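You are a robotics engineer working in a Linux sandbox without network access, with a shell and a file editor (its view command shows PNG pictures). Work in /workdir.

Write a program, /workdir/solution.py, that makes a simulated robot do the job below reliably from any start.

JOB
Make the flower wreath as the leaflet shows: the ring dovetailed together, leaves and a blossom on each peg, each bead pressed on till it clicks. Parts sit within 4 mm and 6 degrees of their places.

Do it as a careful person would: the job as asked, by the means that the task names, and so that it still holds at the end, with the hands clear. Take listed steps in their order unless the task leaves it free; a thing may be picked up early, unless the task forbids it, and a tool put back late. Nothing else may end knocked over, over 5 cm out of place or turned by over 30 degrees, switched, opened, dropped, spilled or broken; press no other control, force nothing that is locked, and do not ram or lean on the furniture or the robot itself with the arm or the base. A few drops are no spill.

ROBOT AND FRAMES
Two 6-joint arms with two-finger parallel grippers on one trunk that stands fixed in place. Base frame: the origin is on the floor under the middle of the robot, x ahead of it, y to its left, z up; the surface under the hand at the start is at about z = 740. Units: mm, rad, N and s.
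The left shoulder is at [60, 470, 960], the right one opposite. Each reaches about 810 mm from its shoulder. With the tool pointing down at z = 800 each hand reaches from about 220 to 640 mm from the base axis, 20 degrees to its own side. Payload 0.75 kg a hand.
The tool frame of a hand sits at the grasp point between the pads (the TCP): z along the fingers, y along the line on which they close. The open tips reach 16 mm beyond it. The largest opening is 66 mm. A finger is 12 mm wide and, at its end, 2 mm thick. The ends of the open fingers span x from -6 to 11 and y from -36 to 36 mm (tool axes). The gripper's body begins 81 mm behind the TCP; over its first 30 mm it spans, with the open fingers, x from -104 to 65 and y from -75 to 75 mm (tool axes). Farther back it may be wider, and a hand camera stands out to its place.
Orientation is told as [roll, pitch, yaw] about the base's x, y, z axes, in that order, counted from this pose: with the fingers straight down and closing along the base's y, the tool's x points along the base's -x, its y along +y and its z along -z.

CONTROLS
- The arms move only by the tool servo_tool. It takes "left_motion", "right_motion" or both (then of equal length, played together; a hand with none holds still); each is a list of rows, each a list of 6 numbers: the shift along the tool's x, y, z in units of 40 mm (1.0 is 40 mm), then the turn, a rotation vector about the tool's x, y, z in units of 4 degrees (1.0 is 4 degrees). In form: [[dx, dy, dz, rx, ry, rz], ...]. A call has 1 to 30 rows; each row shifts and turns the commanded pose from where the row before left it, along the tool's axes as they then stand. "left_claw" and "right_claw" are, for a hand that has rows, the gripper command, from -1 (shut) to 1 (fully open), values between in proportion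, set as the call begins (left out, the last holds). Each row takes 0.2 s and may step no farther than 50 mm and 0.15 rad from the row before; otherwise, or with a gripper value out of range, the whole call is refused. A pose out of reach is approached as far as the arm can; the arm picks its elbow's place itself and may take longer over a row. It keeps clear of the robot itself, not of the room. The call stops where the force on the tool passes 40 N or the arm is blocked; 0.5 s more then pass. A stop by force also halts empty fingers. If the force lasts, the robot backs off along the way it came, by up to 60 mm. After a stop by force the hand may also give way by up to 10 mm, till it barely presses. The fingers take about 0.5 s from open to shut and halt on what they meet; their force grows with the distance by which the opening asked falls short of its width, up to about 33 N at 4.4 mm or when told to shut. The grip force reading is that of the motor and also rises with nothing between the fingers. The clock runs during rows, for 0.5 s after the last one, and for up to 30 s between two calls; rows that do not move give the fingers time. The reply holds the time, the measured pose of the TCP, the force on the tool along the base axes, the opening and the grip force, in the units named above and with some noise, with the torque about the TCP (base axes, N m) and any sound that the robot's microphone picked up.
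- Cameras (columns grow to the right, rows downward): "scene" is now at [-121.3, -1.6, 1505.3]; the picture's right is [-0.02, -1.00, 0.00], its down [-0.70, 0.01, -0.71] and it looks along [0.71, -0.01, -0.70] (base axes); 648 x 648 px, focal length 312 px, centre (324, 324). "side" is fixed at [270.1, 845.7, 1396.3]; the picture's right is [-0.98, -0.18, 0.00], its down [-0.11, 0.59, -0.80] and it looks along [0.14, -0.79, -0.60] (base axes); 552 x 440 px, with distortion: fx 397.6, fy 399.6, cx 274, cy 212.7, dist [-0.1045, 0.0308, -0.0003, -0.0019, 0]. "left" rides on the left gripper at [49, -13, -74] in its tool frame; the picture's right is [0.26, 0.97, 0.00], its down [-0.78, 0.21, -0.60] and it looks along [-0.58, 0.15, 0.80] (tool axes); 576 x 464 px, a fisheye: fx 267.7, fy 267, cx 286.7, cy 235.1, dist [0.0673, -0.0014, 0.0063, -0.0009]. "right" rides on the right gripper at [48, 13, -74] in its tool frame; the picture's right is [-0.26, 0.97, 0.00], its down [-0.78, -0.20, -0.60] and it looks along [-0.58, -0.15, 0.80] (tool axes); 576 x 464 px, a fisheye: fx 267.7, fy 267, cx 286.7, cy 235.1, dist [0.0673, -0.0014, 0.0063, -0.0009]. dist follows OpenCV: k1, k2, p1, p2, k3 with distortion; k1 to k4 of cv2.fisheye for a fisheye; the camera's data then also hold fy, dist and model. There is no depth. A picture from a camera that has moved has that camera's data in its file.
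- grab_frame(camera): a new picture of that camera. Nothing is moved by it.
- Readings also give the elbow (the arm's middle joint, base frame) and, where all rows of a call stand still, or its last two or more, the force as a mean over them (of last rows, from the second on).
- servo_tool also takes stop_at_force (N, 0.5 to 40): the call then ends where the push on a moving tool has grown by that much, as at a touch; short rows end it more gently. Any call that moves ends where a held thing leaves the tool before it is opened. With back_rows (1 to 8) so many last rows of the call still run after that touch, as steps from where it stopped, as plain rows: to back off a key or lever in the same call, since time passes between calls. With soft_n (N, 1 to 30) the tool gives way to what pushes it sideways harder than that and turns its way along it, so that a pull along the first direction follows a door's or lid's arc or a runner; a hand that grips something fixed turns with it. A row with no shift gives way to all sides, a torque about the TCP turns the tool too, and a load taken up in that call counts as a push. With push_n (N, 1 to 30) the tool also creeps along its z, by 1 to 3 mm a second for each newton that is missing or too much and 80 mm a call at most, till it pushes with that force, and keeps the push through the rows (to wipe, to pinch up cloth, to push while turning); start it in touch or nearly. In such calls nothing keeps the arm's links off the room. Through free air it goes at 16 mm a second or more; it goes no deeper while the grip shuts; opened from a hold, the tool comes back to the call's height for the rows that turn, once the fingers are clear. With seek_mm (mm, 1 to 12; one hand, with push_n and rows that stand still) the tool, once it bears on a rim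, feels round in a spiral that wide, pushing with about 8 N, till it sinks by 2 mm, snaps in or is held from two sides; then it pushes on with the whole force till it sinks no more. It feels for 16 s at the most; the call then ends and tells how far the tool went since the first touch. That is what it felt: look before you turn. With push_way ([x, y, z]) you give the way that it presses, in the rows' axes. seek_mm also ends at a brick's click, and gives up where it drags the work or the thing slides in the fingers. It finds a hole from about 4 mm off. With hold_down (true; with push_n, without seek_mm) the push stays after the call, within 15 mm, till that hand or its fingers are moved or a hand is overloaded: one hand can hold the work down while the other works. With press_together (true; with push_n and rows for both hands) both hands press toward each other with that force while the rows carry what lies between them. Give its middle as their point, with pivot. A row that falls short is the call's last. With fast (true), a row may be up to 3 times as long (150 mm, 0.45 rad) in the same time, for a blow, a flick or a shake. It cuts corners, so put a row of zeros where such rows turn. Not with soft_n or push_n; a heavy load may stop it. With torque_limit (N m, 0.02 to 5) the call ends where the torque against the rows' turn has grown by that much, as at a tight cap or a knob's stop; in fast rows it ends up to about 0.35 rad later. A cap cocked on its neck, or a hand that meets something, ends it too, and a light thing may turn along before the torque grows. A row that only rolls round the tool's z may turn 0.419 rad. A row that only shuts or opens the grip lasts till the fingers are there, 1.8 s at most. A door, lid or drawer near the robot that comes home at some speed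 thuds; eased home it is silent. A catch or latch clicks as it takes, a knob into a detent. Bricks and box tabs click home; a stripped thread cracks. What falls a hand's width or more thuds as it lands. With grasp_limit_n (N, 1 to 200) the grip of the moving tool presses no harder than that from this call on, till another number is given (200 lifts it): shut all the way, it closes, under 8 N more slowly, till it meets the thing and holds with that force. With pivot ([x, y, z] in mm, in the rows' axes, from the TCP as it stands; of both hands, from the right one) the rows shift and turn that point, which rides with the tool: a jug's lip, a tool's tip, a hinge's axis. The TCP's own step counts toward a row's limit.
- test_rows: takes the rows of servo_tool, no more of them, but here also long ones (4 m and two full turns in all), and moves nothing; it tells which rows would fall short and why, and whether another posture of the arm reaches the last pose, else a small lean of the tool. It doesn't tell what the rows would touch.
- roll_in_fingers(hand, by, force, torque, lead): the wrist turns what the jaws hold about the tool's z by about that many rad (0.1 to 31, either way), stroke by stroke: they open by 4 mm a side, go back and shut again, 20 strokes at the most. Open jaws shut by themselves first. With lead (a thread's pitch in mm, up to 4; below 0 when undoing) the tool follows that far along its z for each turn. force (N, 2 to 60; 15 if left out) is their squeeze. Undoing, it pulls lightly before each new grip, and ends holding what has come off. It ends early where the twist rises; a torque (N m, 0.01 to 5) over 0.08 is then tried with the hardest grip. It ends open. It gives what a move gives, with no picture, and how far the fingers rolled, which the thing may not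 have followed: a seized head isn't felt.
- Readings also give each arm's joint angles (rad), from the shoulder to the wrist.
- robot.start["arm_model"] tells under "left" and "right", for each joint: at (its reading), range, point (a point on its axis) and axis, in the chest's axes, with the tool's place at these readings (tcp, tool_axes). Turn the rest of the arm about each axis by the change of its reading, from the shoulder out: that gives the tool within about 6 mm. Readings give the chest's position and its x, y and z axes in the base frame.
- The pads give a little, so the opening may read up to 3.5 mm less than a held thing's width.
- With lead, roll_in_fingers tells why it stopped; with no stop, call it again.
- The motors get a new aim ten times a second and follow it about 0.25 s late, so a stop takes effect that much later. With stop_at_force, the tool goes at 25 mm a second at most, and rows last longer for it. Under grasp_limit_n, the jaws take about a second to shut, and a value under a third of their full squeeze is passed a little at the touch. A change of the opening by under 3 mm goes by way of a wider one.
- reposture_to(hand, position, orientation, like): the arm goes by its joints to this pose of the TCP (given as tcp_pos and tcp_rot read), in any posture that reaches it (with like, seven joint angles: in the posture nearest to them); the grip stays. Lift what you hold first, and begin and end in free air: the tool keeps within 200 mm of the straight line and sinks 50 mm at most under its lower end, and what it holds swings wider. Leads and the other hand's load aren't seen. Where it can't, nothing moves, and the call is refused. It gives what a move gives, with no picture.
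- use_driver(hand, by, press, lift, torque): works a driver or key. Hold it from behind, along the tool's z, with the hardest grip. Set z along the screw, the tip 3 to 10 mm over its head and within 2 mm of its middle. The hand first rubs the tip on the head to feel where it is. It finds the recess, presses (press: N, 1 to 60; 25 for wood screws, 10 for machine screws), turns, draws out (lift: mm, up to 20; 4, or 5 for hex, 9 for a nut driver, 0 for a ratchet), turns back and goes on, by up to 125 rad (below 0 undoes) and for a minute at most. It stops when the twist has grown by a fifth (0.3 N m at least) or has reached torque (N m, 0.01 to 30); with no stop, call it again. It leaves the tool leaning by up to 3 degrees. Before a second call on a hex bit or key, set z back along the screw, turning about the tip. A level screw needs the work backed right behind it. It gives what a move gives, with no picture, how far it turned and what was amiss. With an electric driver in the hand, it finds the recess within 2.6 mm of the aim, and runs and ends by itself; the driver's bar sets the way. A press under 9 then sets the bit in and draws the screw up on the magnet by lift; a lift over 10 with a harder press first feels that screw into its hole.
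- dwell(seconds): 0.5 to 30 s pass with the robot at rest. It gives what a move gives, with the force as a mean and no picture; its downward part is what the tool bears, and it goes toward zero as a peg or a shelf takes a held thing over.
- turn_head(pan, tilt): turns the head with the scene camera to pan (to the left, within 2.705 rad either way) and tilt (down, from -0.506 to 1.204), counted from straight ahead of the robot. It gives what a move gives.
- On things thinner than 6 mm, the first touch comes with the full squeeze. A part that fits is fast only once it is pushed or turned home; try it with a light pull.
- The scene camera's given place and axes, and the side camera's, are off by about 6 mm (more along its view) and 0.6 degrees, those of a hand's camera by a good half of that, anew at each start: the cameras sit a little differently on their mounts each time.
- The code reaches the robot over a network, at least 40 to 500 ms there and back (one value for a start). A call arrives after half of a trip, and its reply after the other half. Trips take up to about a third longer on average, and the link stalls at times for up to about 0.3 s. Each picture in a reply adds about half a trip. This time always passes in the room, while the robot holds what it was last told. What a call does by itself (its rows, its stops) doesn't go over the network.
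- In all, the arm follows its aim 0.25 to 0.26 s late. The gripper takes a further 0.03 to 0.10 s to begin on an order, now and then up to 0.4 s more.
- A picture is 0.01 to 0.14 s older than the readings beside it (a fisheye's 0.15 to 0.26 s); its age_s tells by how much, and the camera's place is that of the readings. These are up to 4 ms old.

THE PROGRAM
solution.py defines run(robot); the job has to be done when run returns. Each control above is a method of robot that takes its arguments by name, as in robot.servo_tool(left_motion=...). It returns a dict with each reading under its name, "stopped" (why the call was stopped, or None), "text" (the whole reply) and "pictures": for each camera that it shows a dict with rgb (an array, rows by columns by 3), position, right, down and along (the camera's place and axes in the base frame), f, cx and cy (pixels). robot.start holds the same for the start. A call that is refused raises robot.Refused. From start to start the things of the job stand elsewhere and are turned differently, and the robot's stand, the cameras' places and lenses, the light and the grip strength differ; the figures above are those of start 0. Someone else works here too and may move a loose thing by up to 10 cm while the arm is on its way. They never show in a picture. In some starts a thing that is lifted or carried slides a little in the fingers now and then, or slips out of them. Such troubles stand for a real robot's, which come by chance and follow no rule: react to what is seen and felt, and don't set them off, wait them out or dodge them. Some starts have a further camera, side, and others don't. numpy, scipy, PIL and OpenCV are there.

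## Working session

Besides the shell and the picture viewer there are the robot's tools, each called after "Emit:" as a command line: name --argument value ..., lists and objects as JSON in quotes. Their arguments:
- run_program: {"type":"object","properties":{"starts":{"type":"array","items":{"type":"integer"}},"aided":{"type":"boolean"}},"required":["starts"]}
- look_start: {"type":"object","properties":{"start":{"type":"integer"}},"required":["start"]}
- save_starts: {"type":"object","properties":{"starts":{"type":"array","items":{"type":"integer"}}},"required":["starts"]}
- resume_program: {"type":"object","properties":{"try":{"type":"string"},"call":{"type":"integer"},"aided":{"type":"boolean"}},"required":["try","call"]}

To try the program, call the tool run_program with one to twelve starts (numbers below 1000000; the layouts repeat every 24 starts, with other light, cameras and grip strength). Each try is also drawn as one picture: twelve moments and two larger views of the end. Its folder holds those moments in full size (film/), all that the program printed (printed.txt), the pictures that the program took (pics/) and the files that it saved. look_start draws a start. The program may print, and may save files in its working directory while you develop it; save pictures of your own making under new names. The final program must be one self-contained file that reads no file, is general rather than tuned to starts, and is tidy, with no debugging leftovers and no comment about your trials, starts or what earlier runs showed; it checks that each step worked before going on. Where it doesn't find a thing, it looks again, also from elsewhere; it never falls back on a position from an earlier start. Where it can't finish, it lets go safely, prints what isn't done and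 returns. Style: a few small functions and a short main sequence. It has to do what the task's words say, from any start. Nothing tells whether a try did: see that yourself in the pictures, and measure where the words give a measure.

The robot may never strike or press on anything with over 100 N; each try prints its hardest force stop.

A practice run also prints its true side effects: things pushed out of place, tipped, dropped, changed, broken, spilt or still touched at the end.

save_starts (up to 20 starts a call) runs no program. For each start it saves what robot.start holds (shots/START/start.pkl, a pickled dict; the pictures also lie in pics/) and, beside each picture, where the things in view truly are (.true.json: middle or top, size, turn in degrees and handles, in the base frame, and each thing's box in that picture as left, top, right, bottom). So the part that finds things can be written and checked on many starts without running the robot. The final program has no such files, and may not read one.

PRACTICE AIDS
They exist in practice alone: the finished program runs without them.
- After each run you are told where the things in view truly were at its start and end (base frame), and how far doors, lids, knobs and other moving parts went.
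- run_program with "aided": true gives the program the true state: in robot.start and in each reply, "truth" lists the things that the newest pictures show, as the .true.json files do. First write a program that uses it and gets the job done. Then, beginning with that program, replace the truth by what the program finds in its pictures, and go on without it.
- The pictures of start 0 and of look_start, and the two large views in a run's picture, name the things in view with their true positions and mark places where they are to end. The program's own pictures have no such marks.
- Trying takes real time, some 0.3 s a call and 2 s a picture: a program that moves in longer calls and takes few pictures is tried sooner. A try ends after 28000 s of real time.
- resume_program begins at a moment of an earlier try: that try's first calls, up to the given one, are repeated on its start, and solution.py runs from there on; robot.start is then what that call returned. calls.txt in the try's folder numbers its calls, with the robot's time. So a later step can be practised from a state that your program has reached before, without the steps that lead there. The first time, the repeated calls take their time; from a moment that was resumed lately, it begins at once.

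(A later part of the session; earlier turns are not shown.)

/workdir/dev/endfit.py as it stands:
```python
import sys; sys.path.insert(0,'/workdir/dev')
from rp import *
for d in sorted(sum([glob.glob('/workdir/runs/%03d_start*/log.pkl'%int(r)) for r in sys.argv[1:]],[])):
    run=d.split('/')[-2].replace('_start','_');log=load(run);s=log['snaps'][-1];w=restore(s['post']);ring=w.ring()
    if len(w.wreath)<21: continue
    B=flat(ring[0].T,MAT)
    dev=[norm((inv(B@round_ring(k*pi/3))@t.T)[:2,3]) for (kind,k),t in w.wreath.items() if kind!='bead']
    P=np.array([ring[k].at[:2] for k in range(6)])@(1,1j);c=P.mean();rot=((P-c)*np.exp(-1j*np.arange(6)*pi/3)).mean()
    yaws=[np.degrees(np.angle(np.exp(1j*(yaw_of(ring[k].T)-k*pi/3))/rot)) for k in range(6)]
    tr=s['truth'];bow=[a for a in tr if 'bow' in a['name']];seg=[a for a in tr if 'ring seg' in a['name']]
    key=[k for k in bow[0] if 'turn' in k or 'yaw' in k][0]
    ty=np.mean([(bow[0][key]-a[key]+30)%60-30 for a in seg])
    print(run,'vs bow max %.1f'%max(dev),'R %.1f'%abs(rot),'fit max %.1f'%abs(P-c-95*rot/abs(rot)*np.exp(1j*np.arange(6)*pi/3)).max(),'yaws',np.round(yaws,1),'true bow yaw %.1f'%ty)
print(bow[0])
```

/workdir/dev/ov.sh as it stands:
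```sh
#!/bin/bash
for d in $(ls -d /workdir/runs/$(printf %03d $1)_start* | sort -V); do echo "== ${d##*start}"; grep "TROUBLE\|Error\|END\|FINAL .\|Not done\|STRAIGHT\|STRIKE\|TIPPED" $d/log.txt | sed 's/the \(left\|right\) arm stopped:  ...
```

Emit:
run_program --starts '[93,94,95,96,97,98,99,100,101,102,103,104]' --aided true

```text
start 93: the program ran to its end; ended at 1263 s after 786 calls; force stops 0; side effects: none; picture: runs/028_start93/film.png
truly, at the start (base frame, mm): bow segment middle [414.0, -11.0, 756.0], turned 19.0 degrees; ring segment middle [524.0, 171.0, 762.0], turned -129.0 degrees; leaf spray middle [557.0, -174.0, 762.0], turned -91.0 degrees; felt blossom middle [487.0, -368.0, 763.0], turned -68.0 degrees; ring segment middle [489.0, 360.0, 765.0], turned 92.0 degrees; leaf spray middle [477.0, -174.0, 762.0], turned -91.0 degrees; felt blossom middle [543.0, -288.0, 763.0], turned -45.0 degrees; ring segment middle [401.0, 582.0, 755.0], turned 160.0 degrees; leaf spray middle [398.0, -173.0, 762.0], turned -91.0 degrees; felt blossom middle [437.0, -286.0, 763.0], turned -22.0 degrees; ring segment middle [359.0, 248.0, 765.0], turned 0.0 degrees; leaf spray middle [318.0, -172.0, 762.0], turned -91.0 degrees; felt blossom middle [385.0, -366.0, 763.0], turned 1.0 degrees; ring segment middle [357.0, 325.0, 765.0], turned -169.0 degrees; leaf spray middle [350.0, 416.0, 762.0], turned 0.0 degrees; felt blossom middle [330.0, -285.0, 763.0], turned 24.0 degrees
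truly, at the end (base frame, mm): bow segment middle [474.0, 112.0, 756.0], turned -50.0 degrees; ring segment middle [324.0, -8.0, 758.0], turned 130.0 degrees; leaf spray middle [485.0, 18.0, 755.0], turned -111.0 degrees; felt blossom middle [483.0, 17.0, 760.0], turned 105.0 degrees; ring segment middle [310.0, 82.0, 758.0], turned 70.0 degrees; leaf spray middle [305.0, 81.0, 755.0], turned -109.0 degrees; felt blossom middle [414.0, -44.0, 760.0], turned -96.0 degrees; ring segment middle [382.0, 139.0, 758.0], turned 10.0 degrees; leaf spray middle [322.0, -14.0, 755.0], turned 129.0 degrees; felt blossom middle [324.0, -13.0, 760.0], turned -86.0 degrees; ring segment middle [409.0, -40.0, 758.0], turned -168.0 degrees; leaf spray middle [413.0, -44.0, 755.0], turned 12.0 degrees; felt blossom middle [307.0, 81.0, 760.0], turned -73.0 degrees; ring segment middle [480.0, 17.0, 758.0], turned -111.0 degrees; leaf spray middle [378.0, 143.0, 755.0], turned 10.0 degrees; felt blossom middle [380.0, 143.0, 760.0], turned -134.0 degrees

start 94: the program ran to its end; ended at 2603 s after 1426 calls; force stops 0; side effects: none; picture: runs/028_start94/film.png
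truly, at the start (base frame, mm): bow segment middle [388.0, -98.0, 756.0], turned -34.0 degrees; ring segment middle [539.0, -78.0, 758.0], turned -123.0 degrees; leaf spray middle [535.0, -312.0, 762.0], turned -90.0 degrees; felt blossom middle [466.0, -506.0, 763.0], turned -67.0 degrees; ring segment middle [630.0, 257.0, 761.0], turned 99.0 degrees; leaf spray middle [455.0, -311.0, 762.0], turned -90.0 degrees; felt blossom middle [521.0, -425.0, 763.0], turned -44.0 degrees; ring segment middle [515.0, 258.0, 765.0], turned 0.0 degrees; leaf spray middle [375.0, -311.0, 762.0], turned -90.0 degrees; felt blossom middle [415.0, -424.0, 763.0], turned -21.0 degrees; ring segment middle [359.0, 98.0, 765.0], turned 0.0 degrees; leaf spray middle [295.0, -310.0, 762.0], turned -90.0 degrees; felt blossom middle [364.0, -504.0, 763.0], turned 2.0 degrees; ring segment middle [359.0, 178.0, 765.0], turned 0.0 degrees; leaf spray middle [350.0, 266.0, 762.0], turned 0.0 degrees; felt blossom middle [309.0, -424.0, 763.0], turned 25.0 degrees
truly, at the end (base frame, mm): bow segment middle [389.0, -111.0, 763.0], turned -61.0 degrees; ring segment middle [314.0, -69.0, 758.0], turned -4.0 degrees; leaf spray middle [299.0, -250.0, 762.0], turned 178.0 degrees; felt blossom middle [383.0, -202.0, 764.0], turned 21.0 degrees; ring segment middle [296.0, -245.0, 765.0], turned 178.0 degrees; leaf spray middle [217.0, -199.0, 755.0], turned 116.0 degrees; felt blossom middle [223.0, -106.0, 757.0], turned 127.0 degrees; ring segment middle [230.0, -106.0, 756.0], turned 56.0 degrees; leaf spray middle [311.0, -63.0, 755.0], turned 178.0 degrees; felt blossom middle [219.0, -200.0, 760.0], turned -99.0 degrees; ring segment middle [377.0, -204.0, 762.0], turned -121.0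 degrees; leaf spray middle [383.0, -205.0, 759.0], turned -121.0 degrees; felt blossom middle [299.0, -252.0, 767.0], turned 180.0 degrees; ring segment middle [221.0, -195.0, 758.0], turned 117.0 degrees; leaf spray middle [224.0, -104.0, 752.0], turned -124.0 degrees; felt blossom middle [311.0, -62.0, 760.0], turned -4.0 degrees

start 95: the program ran to its end; ended at 1816 s after 1034 calls; force stops 0; side effects: none; picture: runs/028_start95/film.png
truly, at the start (base frame, mm): bow segment middle [562.0, -156.0, 756.0], turned -116.0 degrees; ring segment middle [433.0, -42.0, 758.0], turned 58.0 degrees; leaf spray middle [594.0, -305.0, 762.0], turned -87.0 degrees; felt blossom middle [535.0, -502.0, 763.0], turned -64.0 degrees; ring segment middle [427.0, 427.0, 755.0], turned -60.0 degrees; leaf spray middle [514.0, -309.0, 762.0], turned -87.0 degrees; felt blossom middle [586.0, -419.0, 763.0], turned -41.0 degrees; ring segment middle [609.0, 203.0, 765.0], turned 70.0 degrees; leaf spray middle [434.0, -313.0, 762.0], turned -87.0 degrees; felt blossom middle [480.0, -424.0, 763.0], turned -18.0 degrees; ring segment middle [420.0, 150.0, 765.0], turned 141.0 degrees; leaf spray middle [354.0, -316.0, 762.0], turned -87.0 degrees; felt blossom middle [433.0, -506.0, 763.0], turned 5.0 degrees; ring segment middle [607.0, 51.0, 764.0], turned 171.0 degrees; leaf spray middle [400.0, 266.0, 762.0], turned 0.0 degrees; felt blossom middle [374.0, -429.0, 763.0], turned 28.0 degrees
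truly, at the end (base frame, mm): bow segment middle [522.0, -158.0, 756.0], turned -126.0 degrees; ring segment middle [431.0, -187.0, 758.0], turned 174.0 degrees; leaf spray middle [433.0, -192.0, 755.0], turned -6.0 degrees; felt blossom middle [432.0, -191.0, 760.0], turned 32.0 degrees; ring segment middle [454.0, -7.0, 758.0], turned -7.0 degrees; leaf spray middle [356.0, -136.0, 755.0], turned 113.0 degrees; felt blossom middle [450.0, -1.0, 760.0], turned 65.0 degrees; ring segment middle [526.0, -63.0, 758.0], turned -65.0 degrees; leaf spray middle [365.0, -41.0, 755.0], turned -125.0 degrees; felt blossom middle [363.0, -41.0, 760.0], turned 54.0 degrees; ring segment middle [371.0, -42.0, 758.0], turned 55.0 degrees; leaf spray middle [452.0, -2.0, 755.0], turned -7.0 degrees; felt blossom middle [354.0, -137.0, 760.0], turned 113.0 degrees; ring segment middle [360.0, -132.0, 758.0], turned 114.0 degrees; leaf spray middle [529.0, -59.0, 755.0], turned 115.0 degrees; felt blossom middle [531.0, -58.0, 760.0], turned -64.0 degrees

start 96: the program ran to its end; ended at 1835 s after 1121 calls; force stops 0; side effects: none; picture: runs/028_start96/film.png
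truly, at the start (base frame, mm): bow segment middle [606.0, -138.0, 756.0], turned -94.0 degrees; ring segment middle [329.0, -119.0, 758.0], turned -81.0 degrees; leaf spray middle [618.0, -307.0, 762.0], turned -90.0 degrees; felt blossom middle [549.0, -501.0, 763.0], turned -67.0 degrees; ring segment middle [393.0, 422.0, 755.0], turned 101.0 degrees; leaf spray middle [538.0, -307.0, 762.0], turned -90.0 degrees; felt blossom middle [604.0, -421.0, 763.0], turned -44.0 degrees; ring segment middle [537.0, 281.0, 765.0], turned -167.0 degrees; leaf spray middle [458.0, -306.0, 762.0], turned -90.0 degrees; felt blossom middle [498.0, -420.0, 763.0], turned -21.0 degrees; ring segment middle [477.0, -112.0, 758.0], turned -59.0 degrees; leaf spray middle [378.0, -306.0, 762.0], turned -90.0 degrees; felt blossom middle [447.0, -500.0, 763.0], turned 2.0 degrees; ring segment middle [392.0, 114.0, 765.0], turned 50.0 degrees; leaf spray middle [400.0, 266.0, 762.0], turned 0.0 degrees; felt blossom middle [392.0, -420.0, 763.0], turned 25.0 degrees
truly, at the end (base frame, mm): bow segment middle [561.0, -82.0, 756.0], turned -83.0 degrees; ring segment middle [514.0, -165.0, 758.0], turned -144.0 degrees; leaf spray middle [423.0, -178.0, 755.0], turned -23.0 degrees; felt blossom middle [517.0, -166.0, 760.0], turned 69.0 degrees; ring segment middle [371.0, -99.0, 758.0], turned 95.0 degrees; leaf spray middle [519.0, -167.0, 755.0], turned 35.0 degrees; felt blossom middle [404.0, -13.0, 760.0], turned 36.0 degrees; ring segment middle [410.0, -17.0, 758.0], turned 36.0 degrees; leaf spray middle [366.0, -102.0, 755.0], turned 94.0 degrees; felt blossom middle [368.0, -101.0, 760.0], turned -49.0 degrees; ring segment middle [500.0, -9.0, 758.0], turned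 -24.0 degrees; leaf spray middle [405.0, -15.0, 755.0], turned 36.0 degrees; felt blossom middle [423.0, -176.0, 760.0], turned 14.0 degrees; ring segment middle [422.0, -173.0, 758.0], turned 157.0 degrees; leaf spray middle [499.0, -4.0, 755.0], turned 157.0 degrees; felt blossom middle [500.0, -6.0, 760.0], turned -167.0 degrees

start 97: the program ran to its end; ended at 1859 s after 1193 calls; force stops 0; side effects: none; picture: runs/028_start97/film.png
truly, at the start (base frame, mm): bow segment middle [478.0, 39.0, 756.0], turned -76.0 degrees; ring segment middle [494.0, 188.0, 763.0], turned 102.0 degrees; leaf spray middle [598.0, -174.0, 762.0], turned -92.0 degrees; felt blossom middle [522.0, -365.0, 763.0], turned -69.0 degrees; ring segment middle [511.0, 553.0, 755.0], turned -177.0 degrees; leaf spray middle [519.0, -171.0, 762.0], turned -92.0 degrees; felt blossom middle [580.0, -287.0, 763.0], turned -46.0 degrees; ring segment middle [400.0, 543.0, 762.0], turned 85.0 degrees; leaf spray middle [439.0, -167.0, 762.0], turned -92.0 degrees; felt blossom middle [474.0, -282.0, 763.0], turned -23.0 degrees; ring segment middle [581.0, 86.0, 758.0], turned -85.0 degrees; leaf spray middle [359.0, -164.0, 762.0], turned -92.0 degrees; felt blossom middle [420.0, -360.0, 763.0], turned 0.0 degrees; ring segment middle [351.0, 197.0, 764.0], turned -96.0 degrees; leaf spray middle [400.0, 416.0, 762.0], turned 0.0 degrees; felt blossom middle [368.0, -278.0, 763.0], turned 23.0 degrees
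truly, at the end (base frame, mm): bow segment middle [538.0, 100.0, 756.0], turned -45.0 degrees; ring segment middle [488.0, -57.0, 758.0], turned -164.0 degrees; leaf spray middle [558.0, 7.0, 755.0], turned -107.0 degrees; felt blossom middle [560.0, 7.0, 760.0], turned -106.0 degrees; ring segment middle [379.0, 57.0, 758.0], turned 76.0 degrees; leaf spray middle [374.0, 56.0, 755.0], turned -104.0 degrees; felt blossom middle [372.0, 57.0, 760.0], turned 77.0 degrees; ring segment middle [401.0, -32.0, 758.0], turned 135.0 degrees; leaf spray middle [400.0, -37.0, 755.0], turned 137.0 degrees; felt blossom middle [401.0, -39.0, 760.0], turned -153.0 degrees; ring segment middle [552.0, 6.0, 758.0], turned -105.0 degrees; leaf spray middle [491.0, -61.0, 755.0], turned 17.0 degrees; felt blossom middle [492.0, -63.0, 760.0], turned -164.0 degrees; ring segment middle [445.0, 120.0, 758.0], turned 15.0 degrees; leaf spray middle [441.0, 124.0, 755.0], turned -165.0 degrees; felt blossom middle [443.0, 126.0, 760.0], turned -57.0 degrees

start 98: the program ran to its end; ended at 1668 s after 948 calls; force stops 0; side effects: none; picture: runs/028_start98/film.png
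truly, at the start (base frame, mm): bow segment middle [551.0, 63.0, 756.0], turned -8.0 degrees; ring segment middle [445.0, 146.0, 758.0], turned -91.0 degrees; leaf spray middle [598.0, -116.0, 762.0], turned -92.0 degrees; felt blossom middle [522.0, -307.0, 763.0], turned -69.0 degrees; ring segment middle [426.0, 251.0, 764.0], turned -5.0 degrees; leaf spray middle [518.0, -113.0, 762.0], turned -92.0 degrees; felt blossom middle [580.0, -229.0, 763.0], turned -46.0 degrees; ring segment middle [581.0, 178.0, 758.0], turned -174.0 degrees; leaf spray middle [438.0, -110.0, 762.0], turned -92.0 degrees; felt blossom middle [474.0, -224.0, 763.0], turned -23.0 degrees; ring segment middle [334.0, 74.0, 758.0], turned -90.0 degrees; leaf spray middle [358.0, -106.0, 762.0], turned -92.0 degrees; felt blossom middle [420.0, -302.0, 763.0], turned 0.0 degrees; ring segment middle [471.0, 610.0, 755.0], turned -168.0 degrees; leaf spray middle [400.0, 466.0, 762.0], turned 0.0 degrees; felt blossom middle [368.0, -220.0, 763.0], turned 23.0 degrees
truly, at the end (base frame, mm): bow segment middle [548.0, 108.0, 756.0], turned -92.0 degrees; ring segment middle [498.0, 189.0, 758.0], turned -31.0 degrees; leaf spray middle [494.0, 29.0, 755.0], turned -152.0 degrees; felt blossom middle [494.0, 27.0, 760.0], turned -153.0 degrees; ring segment middle [399.0, 37.0, 758.0], turned 148.0 degrees; leaf spray middle [355.0, 115.0, 755.0], turned -92.0 degrees; felt blossom middle [403.0, 195.0, 760.0], turned 173.0 degrees; ring segment middle [359.0, 117.0, 758.0], turned 88.0 degrees; leaf spray middle [404.0, 196.0, 755.0], turned -152.0 degrees; felt blossom middle [355.0, 117.0, 760.0], turned -57.0 degrees; ring segment middle [489.0, 32.0, 758.0], turned -152.0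 degrees; leaf spray middle [398.0, 31.0, 755.0], turned -30.0 degrees; felt blossom middle [400.0, 32.0, 760.0], turned -70.0 degrees; ring segment middle [408.0, 193.0, 758.0], turned 29.0 degrees; leaf spray middle [498.0, 195.0, 755.0], turned -32.0 degrees; felt blossom middle [500.0, 196.0, 760.0], turned -29.0 degrees

start 99: the program ran to its end; ended at 1415 s after 909 calls; force stops 0; side effects: none; picture: runs/028_start99/film.png
truly, at the start (base frame, mm): bow segment middle [457.0, -40.0, 756.0], turned -3.0 degrees; ring segment middle [565.0, 16.0, 758.0], turned -93.0 degrees; leaf spray middle [583.0, -235.0, 762.0], turned -90.0 degrees; felt blossom middle [517.0, -430.0, 763.0], turned -67.0 degrees; ring segment middle [595.0, 174.0, 765.0], turned -22.0 degrees; leaf spray middle [503.0, -235.0, 762.0], turned -90.0 degrees; felt blossom middle [571.0, -349.0, 763.0], turned -44.0 degrees; ring segment middle [634.0, 480.0, 761.0], turned 7.0 degrees; leaf spray middle [424.0, -236.0, 762.0], turned -90.0 degrees; felt blossom middle [465.0, -349.0, 763.0], turned -21.0 degrees; ring segment middle [427.0, 176.0, 765.0], turned -143.0 degrees; leaf spray middle [344.0, -237.0, 762.0], turned -90.0 degrees; felt blossom middle [415.0, -429.0, 763.0], turned 2.0 degrees; ring segment middle [409.0, 278.0, 765.0], turned 0.0 degrees; leaf spray middle [400.0, 366.0, 762.0], turned 0.0 degrees; felt blossom middle [358.0, -350.0, 763.0], turned 25.0 degrees
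truly, at the end (base frame, mm): bow segment middle [516.0, 80.0, 756.0], turned -39.0 degrees; ring segment middle [362.0, 19.0, 758.0], turned 81.0 degrees; leaf spray middle [545.0, -11.0, 755.0], turned -99.0 degrees; felt blossom middle [544.0, -12.0, 760.0], turned 116.0 degrees; ring segment middle [540.0, -12.0, 758.0], turned -99.0 degrees; leaf spray middle [391.0, -72.0, 755.0], turned -39.0 degrees; felt blossom middle [355.0, 19.0, 760.0], turned 81.0 degrees; ring segment middle [421.0, 89.0, 758.0], turned 21.0 degrees; leaf spray middle [357.0, 18.0, 755.0], turned 81.0 degrees; felt blossom middle [394.0, -71.0, 760.0], turned -74.0 degrees; ring segment middle [481.0, -81.0, 758.0], turned -158.0 degrees; leaf spray middle [485.0, -85.0, 755.0], turned 21.0 degrees; felt blossom middle [486.0, -86.0, 760.0], turned -159.0 degrees; ring segment middle [393.0, -66.0, 758.0], turned 142.0 degrees; leaf spray middle [417.0, 92.0, 755.0], turned -158.0 degrees; felt blossom middle [417.0, 92.0, 760.0], turned 166.0 degrees

start 100: the program ran to its end; ended at 2601 s after 1140 calls; force stops 0; side effects: none; picture: runs/028_start100/film.png
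truly, at the start (base frame, mm): bow segment middle [559.0, -52.0, 756.0], turned -106.0 degrees; ring segment middle [418.0, -113.0, 758.0], turned -37.0 degrees; leaf spray middle [553.0, -258.0, 762.0], turned -90.0 degrees; felt blossom middle [486.0, -453.0, 763.0], turned -67.0 degrees; ring segment middle [515.0, 228.0, 765.0], turned 0.0 degrees; leaf spray middle [473.0, -259.0, 762.0], turned -90.0 degrees; felt blossom middle [540.0, -372.0, 763.0], turned -44.0 degrees; ring segment middle [633.0, 322.0, 762.0], turned -157.0 degrees; leaf spray middle [393.0, -259.0, 762.0], turned -90.0 degrees; felt blossom middle [434.0, -372.0, 763.0], turned -21.0 degrees; ring segment middle [339.0, 482.0, 755.0], turned -107.0 degrees; leaf spray middle [313.0, -260.0, 762.0], turned -90.0 degrees; felt blossom middle [384.0, -453.0, 763.0], turned 2.0 degrees; ring segment middle [421.0, 44.0, 758.0], turned 92.0 degrees; leaf spray middle [350.0, 316.0, 762.0], turned 0.0 degrees; felt blossom middle [328.0, -373.0, 763.0], turned 25.0 degrees
truly, at the end (base frame, mm): bow segment middle [540.0, -117.0, 762.0], turned -92.0 degrees; ring segment middle [482.0, -189.0, 764.0], turned -152.0 degrees; leaf spray middle [486.0, -193.0, 761.0], turned 27.0 degrees; felt blossom middle [488.0, -192.0, 766.0], turned -81.0 degrees; ring segment middle [494.0, -28.0, 758.0], turned -29.0 degrees; leaf spray middle [348.0, -104.0, 756.0], turned -93.0 degrees; felt blossom middle [401.0, -23.0, 760.0], turned -114.0 degrees; ring segment middle [353.0, -102.0, 758.0], turned 87.0 degrees; leaf spray middle [400.0, -23.0, 755.0], turned 29.0 degrees; felt blossom middle [349.0, -105.0, 761.0], turned -128.0 degrees; ring segment middle [404.0, -26.0, 758.0], turned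 30.0 degrees; leaf spray middle [391.0, -188.0, 761.0], turned 147.0 degrees; felt blossom middle [389.0, -187.0, 766.0], turned 76.0 degrees; ring segment middle [392.0, -183.0, 763.0], turned 147.0 degrees; leaf spray middle [494.0, -23.0, 755.0], turned 143.0 degrees; felt blossom middle [494.0, -24.0, 760.0], turned -180.0 degrees

start 101: the program ran to its end; ended at 1324 s after 817 calls; force stops 0; side effects: none; picture: runs/028_start101/film.png
truly, at the start (base frame, mm): bow segment middle [527.0, 49.0, 756.0], turned 26.0 degrees; ring segment middle [551.0, 256.0, 765.0], turned -89.0 degrees; leaf spray middle [593.0, -181.0, 762.0], turned -86.0 degrees; felt blossom middle [537.0, -380.0, 763.0], turned -63.0 degrees; ring segment middle [552.0, 561.0, 755.0], turned -172.0 degrees; leaf spray middle [513.0, -186.0, 762.0], turned -86.0 degrees; felt blossom middle [587.0, -296.0, 763.0], turned -40.0 degrees; ring segment middle [559.0, 382.0, 765.0], turned -179.0 degrees; leaf spray middle [434.0, -191.0, 762.0], turned -86.0 degrees; felt blossom middle [481.0, -302.0, 763.0], turned -17.0 degrees; ring segment middle [418.0, 195.0, 763.0], turned 9.0 degrees; leaf spray middle [354.0, -196.0, 762.0], turned -86.0 degrees; felt blossom middle [436.0, -385.0, 763.0], turned 6.0 degrees; ring segment middle [690.0, 380.0, 755.0], turned 115.0 degrees; leaf spray middle [400.0, 416.0, 762.0], turned 0.0 degrees; felt blossom middle [375.0, -309.0, 763.0], turned 29.0 degrees
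truly, at the end (base frame, mm): bow segment middle [531.0, 115.0, 756.0], turned -52.0 degrees; ring segment middle [534.0, 21.0, 758.0], turned -112.0 degrees; leaf spray middle [539.0, 21.0, 755.0], turned -113.0 degrees; felt blossom middle [541.0, 22.0, 760.0], turned -40.0 degrees; ring segment middle [367.0, 90.0, 758.0], turned 69.0 degrees; leaf spray middle [362.0, 89.0, 755.0], turned -111.0 degrees; felt blossom middle [360.0, 91.0, 760.0], turned 69.0 degrees; ring segment middle [379.0, 0.0, 758.0], turned 129.0 degrees; leaf spray middle [377.0, -5.0, 755.0], turned 130.0 degrees; felt blossom middle [378.0, -7.0, 760.0], turned -159.0 degrees; ring segment middle [440.0, 146.0, 758.0], turned 9.0 degrees; leaf spray middle [465.0, -39.0, 755.0], turned 10.0 degrees; felt blossom middle [465.0, -40.0, 760.0], turned -170.0 degrees; ring segment middle [462.0, -34.0, 758.0], turned -170.0 degrees; leaf spray middle [436.0, 150.0, 755.0], turned -172.0 degrees; felt blossom middle [439.0, 150.0, 760.0], turned -64.0 degrees

start 102: the program ran to its end; ended at 2604 s after 1133 calls; force stops 1, the hardest at 40 N; side effects: none; picture: runs/028_start102/film.png
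truly, at the start (base frame, mm): bow segment middle [365.0, 23.0, 756.0], turned -16.0 degrees; ring segment middle [495.0, 176.0, 758.0], turned 176.0 degrees; leaf spray middle [583.0, -112.0, 762.0], turned -90.0 degrees; felt blossom middle [515.0, -306.0, 763.0], turned -67.0 degrees; ring segment middle [585.0, 436.0, 765.0], turned -35.0 degrees; leaf spray middle [503.0, -112.0, 762.0], turned -90.0 degrees; felt blossom middle [570.0, -225.0, 763.0], turned -44.0 degrees; ring segment middle [455.0, 307.0, 765.0], turned -99.0 degrees; leaf spray middle [423.0, -112.0, 762.0], turned -90.0 degrees; felt blossom middle [464.0, -225.0, 763.0], turned -21.0 degrees; ring segment middle [357.0, 223.0, 762.0], turned -69.0 degrees; leaf spray middle [343.0, -112.0, 762.0], turned -90.0 degrees; felt blossom middle [413.0, -305.0, 763.0], turned 2.0 degrees; ring segment middle [611.0, 629.0, 755.0], turned 48.0 degrees; leaf spray middle [400.0, 466.0, 762.0], turned 0.0 degrees; felt blossom middle [357.0, -226.0, 763.0], turned 25.0 degrees
truly, at the end (base frame, mm): bow segment middle [503.0, 179.0, 756.0], turned -31.0 degrees; ring segment middle [402.0, 21.0, 758.0], turned 149.0 degrees; leaf spray middle [496.0, 14.0, 755.0], turned -150.0 degrees; felt blossom middle [516.0, -13.0, 759.0], turned 170.0 degrees; ring segment middle [360.0, 100.0, 758.0], turned 89.0 degrees; leaf spray middle [355.0, 97.0, 755.0], turned -90.0 degrees; felt blossom middle [355.0, 96.0, 760.0], turned 161.0 degrees; ring segment middle [540.0, 92.0, 758.0], turned -91.0 degrees; leaf spray middle [545.0, 95.0, 755.0], turned -91.0 degrees; felt blossom middle [401.0, 14.0, 760.0], turned 150.0 degrees; ring segment middle [491.0, 16.0, 758.0], turned -151.0 degrees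; leaf spray middle [403.0, 179.0, 755.0], turned -147.0 degrees; felt blossom middle [495.0, 12.0, 760.0], turned 139.0 degrees; ring segment middle [408.0, 176.0, 758.0], turned 29.0 degrees; leaf spray middle [401.0, 15.0, 755.0], turned 149.0 degrees; felt blossom middle [403.0, 181.0, 760.0], turned 28.0 degrees

start 103: the program ran to its end; ended at 2419 s after 1127 calls; force stops 0; side effects: none; picture: runs/028_start103/film.png
truly, at the start (base frame, mm): bow segment middle [503.0, -95.0, 756.0], turned 162.0 degrees; ring segment middle [687.0, 279.0, 755.0], turned 83.0 degrees; leaf spray middle [617.0, -315.0, 762.0], turned -91.0 degrees; felt blossom middle [547.0, -508.0, 763.0], turned -68.0 degrees; ring segment middle [561.0, 100.0, 765.0], turned -66.0 degrees; leaf spray middle [537.0, -314.0, 762.0], turned -91.0 degrees; felt blossom middle [602.0, -428.0, 763.0], turned -45.0 degrees; ring segment middle [556.0, 214.0, 765.0], turned -172.0 degrees; leaf spray middle [457.0, -313.0, 762.0], turned -91.0 degrees; felt blossom middle [496.0, -426.0, 763.0], turned -22.0 degrees; ring segment middle [368.0, -21.0, 758.0], turned -93.0 degrees; leaf spray middle [377.0, -312.0, 762.0], turned -91.0 degrees; felt blossom middle [445.0, -506.0, 763.0], turned 1.0 degrees; ring segment middle [357.0, 124.0, 765.0], turned 95.0 degrees; leaf spray middle [400.0, 266.0, 762.0], turned 0.0 degrees; felt blossom middle [390.0, -425.0, 763.0], turned 24.0 degrees
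truly, at the end (base frame, mm): bow segment middle [536.0, -132.0, 756.0], turned -119.0 degrees; ring segment middle [451.0, 9.0, 758.0], turned 1.0 degrees; leaf spray middle [452.0, -178.0, 755.0], turned 3.0 degrees; felt blossom middle [451.0, -176.0, 760.0], turned 38.0 degrees; ring segment middle [528.0, -36.0, 758.0], turned -59.0 degrees; leaf spray middle [368.0, -132.0, 755.0], turned 121.0 degrees; felt blossom middle [448.0, 15.0, 760.0], turned 1.0 degrees; ring segment middle [372.0, -35.0, 758.0], turned 61.0 degrees; leaf spray middle [367.0, -35.0, 755.0], turned -118.0 degrees; felt blossom middle [366.0, -35.0, 760.0], turned 61.0 degrees; ring segment middle [449.0, -173.0, 758.0], turned -179.0 degrees; leaf spray middle [448.0, 14.0, 755.0], turned 0.0 degrees; felt blossom middle [366.0, -133.0, 760.0], turned 121.0 degrees; ring segment middle [371.0, -127.0, 758.0], turned 120.0 degrees; leaf spray middle [531.0, -32.0, 755.0], turned 121.0 degrees; felt blossom middle [532.0, -31.0, 760.0], turned -59.0 degrees

start 104: the program ran to its end; ended at 2604 s after 1366 calls; force stops 0; side effects: none; picture: runs/028_start104/film.png
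truly, at the start (base frame, mm): bow segment middle [432.0, -103.0, 756.0], turned -118.0 degrees; ring segment middle [575.0, 88.0, 762.0], turned -172.0 degrees; leaf spray middle [645.0, -276.0, 762.0], turned -86.0 degrees; felt blossom middle [592.0, -475.0, 763.0], turned -63.0 degrees; ring segment middle [448.0, 12.0, 758.0], turned -5.0 degrees; leaf spray middle [566.0, -282.0, 762.0], turned -86.0 degrees; felt blossom middle [640.0, -391.0, 763.0], turned -40.0 degrees; ring segment middle [737.0, 315.0, 762.0], turned -176.0 degrees; leaf spray middle [486.0, -288.0, 762.0], turned -86.0 degrees; felt blossom middle [535.0, -398.0, 763.0], turned -17.0 degrees; ring segment middle [405.0, 132.0, 765.0], turned 6.0 degrees; leaf spray middle [406.0, -294.0, 762.0], turned -86.0 degrees; felt blossom middle [490.0, -482.0, 763.0], turned 6.0 degrees; ring segment middle [614.0, 219.0, 765.0], turned -150.0 degrees; leaf spray middle [450.0, 316.0, 762.0], turned 0.0 degrees; felt blossom middle [429.0, -406.0, 763.0], turned 29.0 degrees
truly, at the end (base frame, mm): bow segment middle [535.0, -311.0, 763.0], turned 165.0 degrees; ring segment middle [654.0, -170.0, 758.0], turned -63.0 degrees; leaf spray middle [650.0, -260.0, 753.0], turned 55.0 degrees; felt blossom middle [468.0, -243.0, 764.0], turned 179.0 degrees; ring segment middle [645.0, -259.0, 755.0], turned -125.0 degrees; leaf spray middle [577.0, -110.0, 757.0], turned 174.0 degrees; felt blossom middle [658.0, -167.0, 761.0], turned -137.0 degrees; ring segment middle [473.0, -237.0, 762.0], turned 107.0 degrees; leaf spray middle [489.0, -146.0, 756.0], turned 50.0 degrees; felt blossom middle [576.0, -109.0, 762.0], turned 66.0 degrees; ring segment middle [493.0, -148.0, 759.0],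 turned 50.0 degrees; leaf spray middle [469.0, -241.0, 759.0], turned -73.0 degrees; felt blossom middle [491.0, -146.0, 761.0], turned -94.0 degrees; ring segment middle [580.0, -116.0, 760.0], turned -6.0 degrees; leaf spray middle [657.0, -166.0, 756.0], turned 117.0 degrees; felt blossom middle [648.0, -260.0, 758.0], turned 89.0 degrees
```

```bash
cd /workdir; bash dev/ov.sh 28; grep "SKEW\|BIAS" runs/028_start*/log.txt | cut -c1-200; python3 dev/endfit.py 28
```

```text
== 93
 863 the grasp of the blue failed [handle, grasp]
 876 the blue lies otherwise than planned [handle, grasp, confirm]
1167 STRIKE bo0 (467.7 113.4 742.8 y41.6 t0.7)
1209 STRIKE bo0 (468.0 112.9 742.7 y40.1 t0.0)
1263 FINAL se4 0.8 -0.2 2;
1263 END calls 786 pics 183 cpu 112
== 94
 173 the bow does not show where it was [handle, grasp, confirm, expect, miss]
1206 STRIKE bo0 (444.8 -178.0 742.7 y-63.9 t0.5)
1524 the bow does not go in [handle, dovetail, engage]
1575 STRIKE se0 (470.9 -133.3 742.5 y-24.6 t0.6)
1812 STRIKE se0 (303.5 -148.1 743.4 y-142.9 t1.5)
2085 STRIKE pi0 (373.2 2.3 757.0 y-120.7 t0.4)
2332 STRIKE pu0 (299.6 -63.7 756.7 y93.7 t1.1)
2376 STRIKE pu0 (463.0 -23.7 757.0 y115.4 t0.1)
timeError: time cap
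2603 END calls 1426 pics 372 cpu 271
== 95
 977 the held thing left the tool [thread, hover, travel]
1590 STRIKE bo0 (537.4 -136.4 742.7 y-29.9 t0.7)
1816 FINAL se2 0.9 -0.2 3; bl5 0.7 0.4 2;
1816 END calls 1034 pics 219 cpu 126
== 96
 464 the held thing left the tool [advance, handle, glide]
1075 the bead lies otherwise than planned [handle, grasp, confirm]
1141 STRAIGHTEN be1
1179 STRAIGHTEN be1
1213 STRIKE bl0 (495.0 7.1 757.0 y-148.1 t0.1)
1213 STRAIGHTEN bl0
1247 STRAIGHTEN bl0
1281 STRIKE le4 (499.9 6.6 753.1 y163.3 t0.3)
1281 STRAIGHTEN le4
1314 STRAIGHTEN bl0
1754 STRIKE bo0 (557.9 -71.6 743.1 y5.8 t1.4)
1835 FINAL bl5 0.8 0.1 3;
1835 END calls 1121 pics 225 cpu 148
== 97
 646 the segment lies otherwise than planned [handle, grasp, confirm]
1554 the bead does not go in [handle, thread, engage]
1749 STRIKE bo0 (523.6 99.9 742.7 y46.5 t1.5)
1795 STRIKE bo0 (523.9 100.2 743.1 y44.6 t3.6)
1859 FINAL le3 1.4 0.2 3; le5 0.9 0.3 3;
1859 END calls 1193 pics 268 cpu 161
== 98
 430 the held thing left the tool [dovetail, hover, travel]
1057 the held thing left the tool [thread, hover, travel]
1106 TIPPED pu1 (440.0 -172.1 750.3 y49.0 t0.6) False
1556 STRIKE bo0 (548.3 107.0 742.8 y1.9 t0.8)
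1668 END calls 948 pics 203 cpu 142
== 99
 427 the segment does not show where it was [handle, grasp, confirm, expect, miss]
 790 the blue has slipped in the fingers [advance, handle, glide]
 790 the held thing left the tool [build, recover, travel]
1318 STRIKE bo0 (515.7 76.6 742.9 y51.5 t0.7)
1359 STRIKE bo0 (516.4 75.8 742.7 y50.3 t3.2)
1415 END calls 909 pics 204 cpu 109
== 100
 968 the held thing left the tool [advance, handle, glide]
1402 STRIKE bo0 (482.3 -27.6 742.7 y-0.2 t0.9)
1476 STRIKE bo0 (481.2 -29.9 743.2 y2.5 t3.2)
1609 the segment does not show where it was [advance, handle, dovetail, hover, miss]
1638 the bow does not show where it was [recover, set_down, let_go, expect, miss]
1679 STRIKE bl1 (433.4 -114.3 757.2 y12.6 t0.2)
1729 STRIKE se2 (434.8 44.0 742.8 y55.8 t0.5)
2008 STRIKE pu0 (341.1 55.3 756.9 y-26.9 t0.1)
2033 STRIKE pi0 (291.5 -23.6 757.1 y-106.9 t0.2)
2296 STRIKE le2 (433.4 -107.0 753.8 y-150.4 t1.3)
2422 the leaf does not show where it was [handle, grasp, confirm, expect, miss]
2468 STRIKE le1 (293.5 -23.4 753.3 y89.1 t0.1)
timeError: time cap
2601 END calls 1140 pics 293 cpu 222
== 101
 901 the held thing left the tool [thread, hover, travel]
1231 STRIKE bo0 (516.2 116.8 742.8 y40.5 t0.7)
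1269 STRIKE bo0 (518.2 116.6 742.8 y38.9 t0.0)
1324 END calls 817 pics 190 cpu 119
== 102
 200 the held thing left the tool [dovetail, hover, travel]
 801 the held thing left the tool [thread, hover, travel]
 946 the force on the tool passed its limit at 40 N (the read [advance, handle, grasp, grip, send]
1069 the held thing left the tool [thread, hover, travel]
timeError: time cap
2604 END calls 1133 pics 313 cpu 196
== 103
1111 the bead does not show where it was [handle, grasp, confirm, expect, miss]
1148 no hand can get at a bead [lay_down, handle, grasp]
1366 no hand can get at a bead [lay_down, handle, grasp]
1371 no hand can get at a bead [lay_down, handle, grasp]
1375 no hand can get at a bead [lay_down, handle, grasp]
1581 no hand can get at a bead [lay_down, handle, grasp]
1586 no hand can get at a bead [lay_down, handle, grasp]
1789 no hand can get at a bead [lay_down, handle, grasp]
1794 no hand can get at a bead [lay_down, handle, grasp]
1997 no hand can get at a bead [lay_down, handle, grasp]
2002 no hand can get at a bead [lay_down, handle, grasp]
2206 no hand can get at a bead [lay_down, handle, grasp]
2211 no hand can get at a bead [lay_down, handle, grasp]
2415 no hand can get at a bead [lay_down, handle, grasp]
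2419 no hand can get at a bead [lay_down, handle, grasp]
2419 END calls 1127 pics 278 cpu 144
== 104
 497 the segment does not show where it was [handle, grasp, confirm, expect, miss]
1463 STRIKE bo0 (583.1 -77.6 742.8 y-29.4 t1.4)
1607 the bow does not go in [handle, dovetail, engage]
1671 STRIKE se0 (581.5 20.4 742.7 y30.2 t0.3)
1914 STRIKE pu0 (415.5 -72.5 757.1 y-7.4 t0.1)
1997 STRIKE pi0 (415.6 21.5 757.1 y148.1 t0.1)
2077 STRIKE pu0 (499.3 66.9 756.9 y19.0 t0.1)
2333 STRIKE bl1 (498.9 -120.8 757.1 y-19.2 t0.0)
timeError: time cap
2604 END calls 1366 pics 330 cpu 253
runs/028_start100/log.txt:1402 SKEW 2.32 true 1.29  (482.3 -27.6 742.7 y-0.2 t0.9)
runs/028_start100/log.txt:1402 BIAS 0
runs/028_start100/log.txt:1417 SKEW 2.76 true 1.40 held (483.3 -25.3 734.3 y0.0 t12.5)
runs/028_start100/log.txt:1419 SKEW 1.00 true -0.58 held (482.1 -32.1 736.3 y-0.2 t10.8)
runs/028_start100/log.txt:1422 SKEW -0.07 true -1.55 held (482.3 -33.0 736.3 y0.6 t11.0)
runs/028_start100/log.txt:1476 SKEW -0.95 true -1.55  (481.2 -29.9 743.2 y2.5 t3.2)
runs/028_start100/log.txt:1490 SKEW -0.60 true -1.35 held (484.7 -28.7 733.3 y2.6 t16.0)
runs/028_start100/log.txt:1492 SKEW -0.35 true -0.40 held (484.7 -28.4 733.3 y2.3 t16.3)
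runs/028_start100/log.txt:1495 SKEW -0.14 true -0.37 held (484.9 -27.8 733.7 y2.2 t16.1)
runs/028_start101/log.txt:1231 SKEW -0.20 true 0.31  (516.2 116.8 742.8 y40.5 t0.7)
runs/028_start101/log.txt:1231 BIAS -0.02
runs/028_start101/log.txt:1242 SKEW 0.28 true 0.97 held (516.4 118.4 743.3 y40.0 t0.6)
runs/028_start101/log.txt:1244 SKEW 1.05 true 1.74 held (516.3 118.0 743.3 y39.0 t0.6)
runs/028_start101/log.txt:1269 SKEW 0.55 true 1.51  (518.2 116.6 742.8 y38.9 t0.0)
runs/028_start101/log.txt:1281 SKEW 0.77 true 1.09 held (518.7 117.2 743.2 y38.6 t1.2)
runs/028_start101/log.txt:1283 SKEW 0.39 true 1.09 held (518.4 117.0 743.5 y39.0 t0.8)
runs/028_start101/log.txt:1285 SKEW 0.26 true 1.09 held (518.2 116.9 743.2 y39.1 t0.4)
runs/028_start101/log.txt:1287 SKEW 0.14 true 1.09 held (518.1 117.1 743.1 y39.3 t0.9)
runs/028_start101/log.txt:1311 SKEW 0.16 true 0.88  (519.6 116.1 742.9 y38.7 t0.0)
runs/028_start104/log.txt:1463 SKEW 0.13 true 0.31  (583.1 -77.6 742.8 y-29.4 t1.4)
runs/028_start104/log.txt:1463 BIAS 0.02
runs/028_start104/log.txt:1472 SKEW 0.90 true 0.52 held (586.5 -75.3 735.4 y-29.0 t11.4)
runs/028_start104/log.txt:1474 SKEW -0.88 true -0.93 held (585.9 -74.7 735.6 y-27.1 t11.3)
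runs/028_start104/log.txt:1475 SKEW -1.07 true -1.01 held (585.6 -75.4 735.6 y-27.1 t11.4)
runs/028_start93/log.txt:1167 SKEW -0.36 true -0.37  (467.7 113.4 742.8 y41.6 t0.7)
runs/028_start93/log.txt:1167 BIAS -0.02
runs/028_start93/log.txt:1177 SKEW 0.35 true 0.32 held (466.8 113.9 743.0 y40.9 t1.0)
runs/028_start93/log.txt:1179 SKEW 0.74 true 1.22 held (466.6 114.0 743.5 y40.5 t1.8)
runs/028_start93/log.txt:1181 SKEW 0.82 true 1.19 held (466.6 113.8 743.7 y40.4 t1.8)
runs/028_start93/log.txt:1183 SKEW 0.88 true 1.18 held (466.6 113.9 743.9 y40.4 t1.8)
runs/028_start93/log.txt:1209 SKEW 0.60 true 1.02  (468.0 112.9 742.7 y40.1 t0.0)
runs/028_start93/log.txt:1220 SKEW 1.38 true 1.53 held (467.9 113.1 743.0 y39.2 t1.1)
runs/028_start93/log.txt:1222 SKEW 0.28 true 0.48 held (468.0 113.0 743.1 y40.3 t1.0)
runs/028_start93/log.txt:1224 SKEW 0.00 true 0.56 held (468.0 112.9 743.0 y40.6 t1.2)
runs/028_start93/log.txt:1249 SKEW -0.30 true 0.49  (469.7 111.8 742.8 y40.2 t0.0)
runs/028_start94/log.txt:1206 SKEW -0.83 true -0.23  (444.8 -178.0 742.7 y-63.9 t0.5)
runs/028_start94/log.txt:1206 BIAS 0
runs/028_start94/log.txt:1217 SKEW -0.40 true -0.30 held (445.1 -177.5 746.5 y-64.1 t8.7)
runs/028_start94/log.txt:1219 SKEW -0.19 true 0.60 held (445.4 -177.2 746.9 y-64.3 t8.5)
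runs/028_start95/log.txt:1590 SKEW 0.46 true 0.74  (537.4 -136.4 742.7 y-29.9 t0.7)
runs/028_start95/log.txt:1590 BIAS 0
runs/028_start95/log.txt:1602 SKEW 2.78 true 0.75 held (539.8 -137.8 731.8 y-32.1 t16.8)
runs/028_start95/log.txt:1605 SKEW 0.97 true -1.10 held (539.0 -138.0 732.2 y-30.4 t16.8)
runs/028_start95/log.txt:1607 SKEW 0.28 true -1.84 held (538.6 -138.4 732.8 y-29.7 t16.6)
runs/028_start95/log.txt:1609 SKEW 0.50 true -1.45 held (540.4 -137.1 734.3 y-29.2 t16.5)
runs/028_start95/log.txt:1804 SKEW 0.20 true 0.25  (525.9 -156.5 742.4 y-36.1 t2.3)
runs/028_start96/log.txt:1754 SKEW 0.55 true -0.27  (557.9 -71.6 743.1 y5.8 t1.4)
runs/028_start96/log.txt:1754 BIAS 0
runs/028_start96/log.txt:1764 SKEW 0.69 true -0.93 held (558.3 -71.6 743.8 y5.8 t3.0)
runs/028_start96/log.txt:1766 SKEW -0.02 true -0.82 held (557.8 -71.6 743.6 y6.5 t3.0)
runs/028_start96/log.txt:1822 SKEW -0.13 true -0.62  (558.4 -71.0 742.8 y6.9 t0.0)
runs/028_start97/log.txt:1749 SKEW -0.22 true -0.62  (523.6 99.9 742.7 y46.5 t1.5)
runs/028_start97/log.txt:1749 BIAS -0.02
runs/028_start97/log.txt:1764 SKEW 1.21 true 1.23 held (523.1 101.1 743.1 y45.1 t2.3)
runs/028_start97/log.txt:1795 SKEW 1.31 true 1.23  (523.9 100.2 743.1 y44.6 t3.6)
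runs/028_start97/log.txt:1809 SKEW 1.67 true 1.16 held (522.6 102.1 742.8 y44.4 t4.2)
runs/028_start97/log.txt:1811 SKEW 0.32 true 0.22 held (521.8 101.7 743.0 y45.7 t4.3)
runs/028_start97/log.txt:1814 SKEW 0.14 true 0.22 held (522.1 101.4 743.4 y45.8 t4.9)
runs/028_start97/log.txt:1844 SKEW 0.40 true 0.23  (524.8 99.5 743.2 y44.6 t4.3)
runs/028_start98/log.txt:1556 SKEW -1.47 true -1.24  (548.3 107.0 742.8 y1.9 t0.8)
runs/028_start98/log.txt:1556 BIAS 0
runs/028_start98/log.txt:1568 SKEW 1.08 true -1.34 held (546.8 109.9 751.8 y0.2 t16.8)
runs/028_start98/log.txt:1570 SKEW -0.82 true -2.00 held (546.6 112.0 752.0 y2.9 t19.0)
runs/028_start98/log.txt:1572 SKEW 0.14 true -0.86 held (547.0 113.0 752.5 y2.2 t19.4)
runs/028_start98/log.txt:1655 SKEW 0.27 true 0.41  (544.5 112.3 743.2 y-1.5 t3.0)
runs/028_start99/log.txt:1318 SKEW -0.18 true -0.10  (515.7 76.6 742.9 y51.5 t0.7)
runs/028_start99/log.txt:1318 BIAS -0.02
runs/028_start99/log.txt:1328 SKEW -0.35 true -0.05 held (515.5 76.5 742.9 y51.6 t0.7)
runs/028_start99/log.txt:1330 SKEW 1.07 true 0.82 held (515.4 76.0 742.7 y50.1 t0.6)
runs/028_start99/log.txt:1359 SKEW 0.54 true 0.82  (516.4 75.8 742.7 y50.3 t3.2)
runs/028_start99/log.txt:1370 SKEW -0.29 true 0.05 held (517.2 77.2 741.5 y51.1 t7.5)
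runs/028_start99/log.txt:1372 SKEW 0.53 true -0.02 held (518.8 76.2 740.6 y49.7 t8.1)
runs/028_start99/log.txt:1373 SKEW -2.06 true -0.15 held (518.3 77.3 741.4 y52.5 t4.4)
runs/028_start99/log.txt:1375 SKEW 0.04 true 1.51 held (517.5 76.7 741.1 y50.5 t4.2)
runs/028_start99/log.txt:1404 SKEW 0.37 true 0.21  (518.3 76.6 742.8 y50.0 t2.9)
028_101 vs bow max 2.7 R 95.8 fit max 1.5 yaws [-0.1 -0.5  0.   0.2  0.8 -0.5] true bow yaw -1.0
028_93 vs bow max 3.4 R 96.0 fit max 1.9 yaws [ 0.2 -0.5  0.3 -0.7  1.6 -0.9] true bow yaw -0.2
028_95 vs bow max 2.4 R 95.4 fit max 1.2 yaws [-0.2  0.7 -1.7  0.8  0.4 -0.3] true bow yaw -0.2
028_96 vs bow max 2.0 R 95.6 fit max 1.2 yaws [ 0.  -0.2  0.3 -1.2  0.9 -0.6] true bow yaw 1.0
028_97 vs bow max 2.9 R 95.8 fit max 1.4 yaws [-0.4 -0.7  0.8 -1.3  0.7  0.8] true bow yaw -0.4
028_98 vs bow max 1.9 R 95.4 fit max 1.1 yaws [-0.2  0.2  0.4 -0.4 -0.5 -0.1] true bow yaw -0.4
028_99 vs bow max 3.2 R 95.8 fit max 1.5 yaws [-0.5  0.3 -0.3  0.1  0.3 -0.5] true bow yaw -0.4
{'name': 'bow segment', 'centre': [516.0, 80.0, 756.0], 'size': [120.0, 70.0, 26.0], 'yaw': -39.0, 'tilt': 0, 'foot_top_z': [743.0, 769.0]}
```

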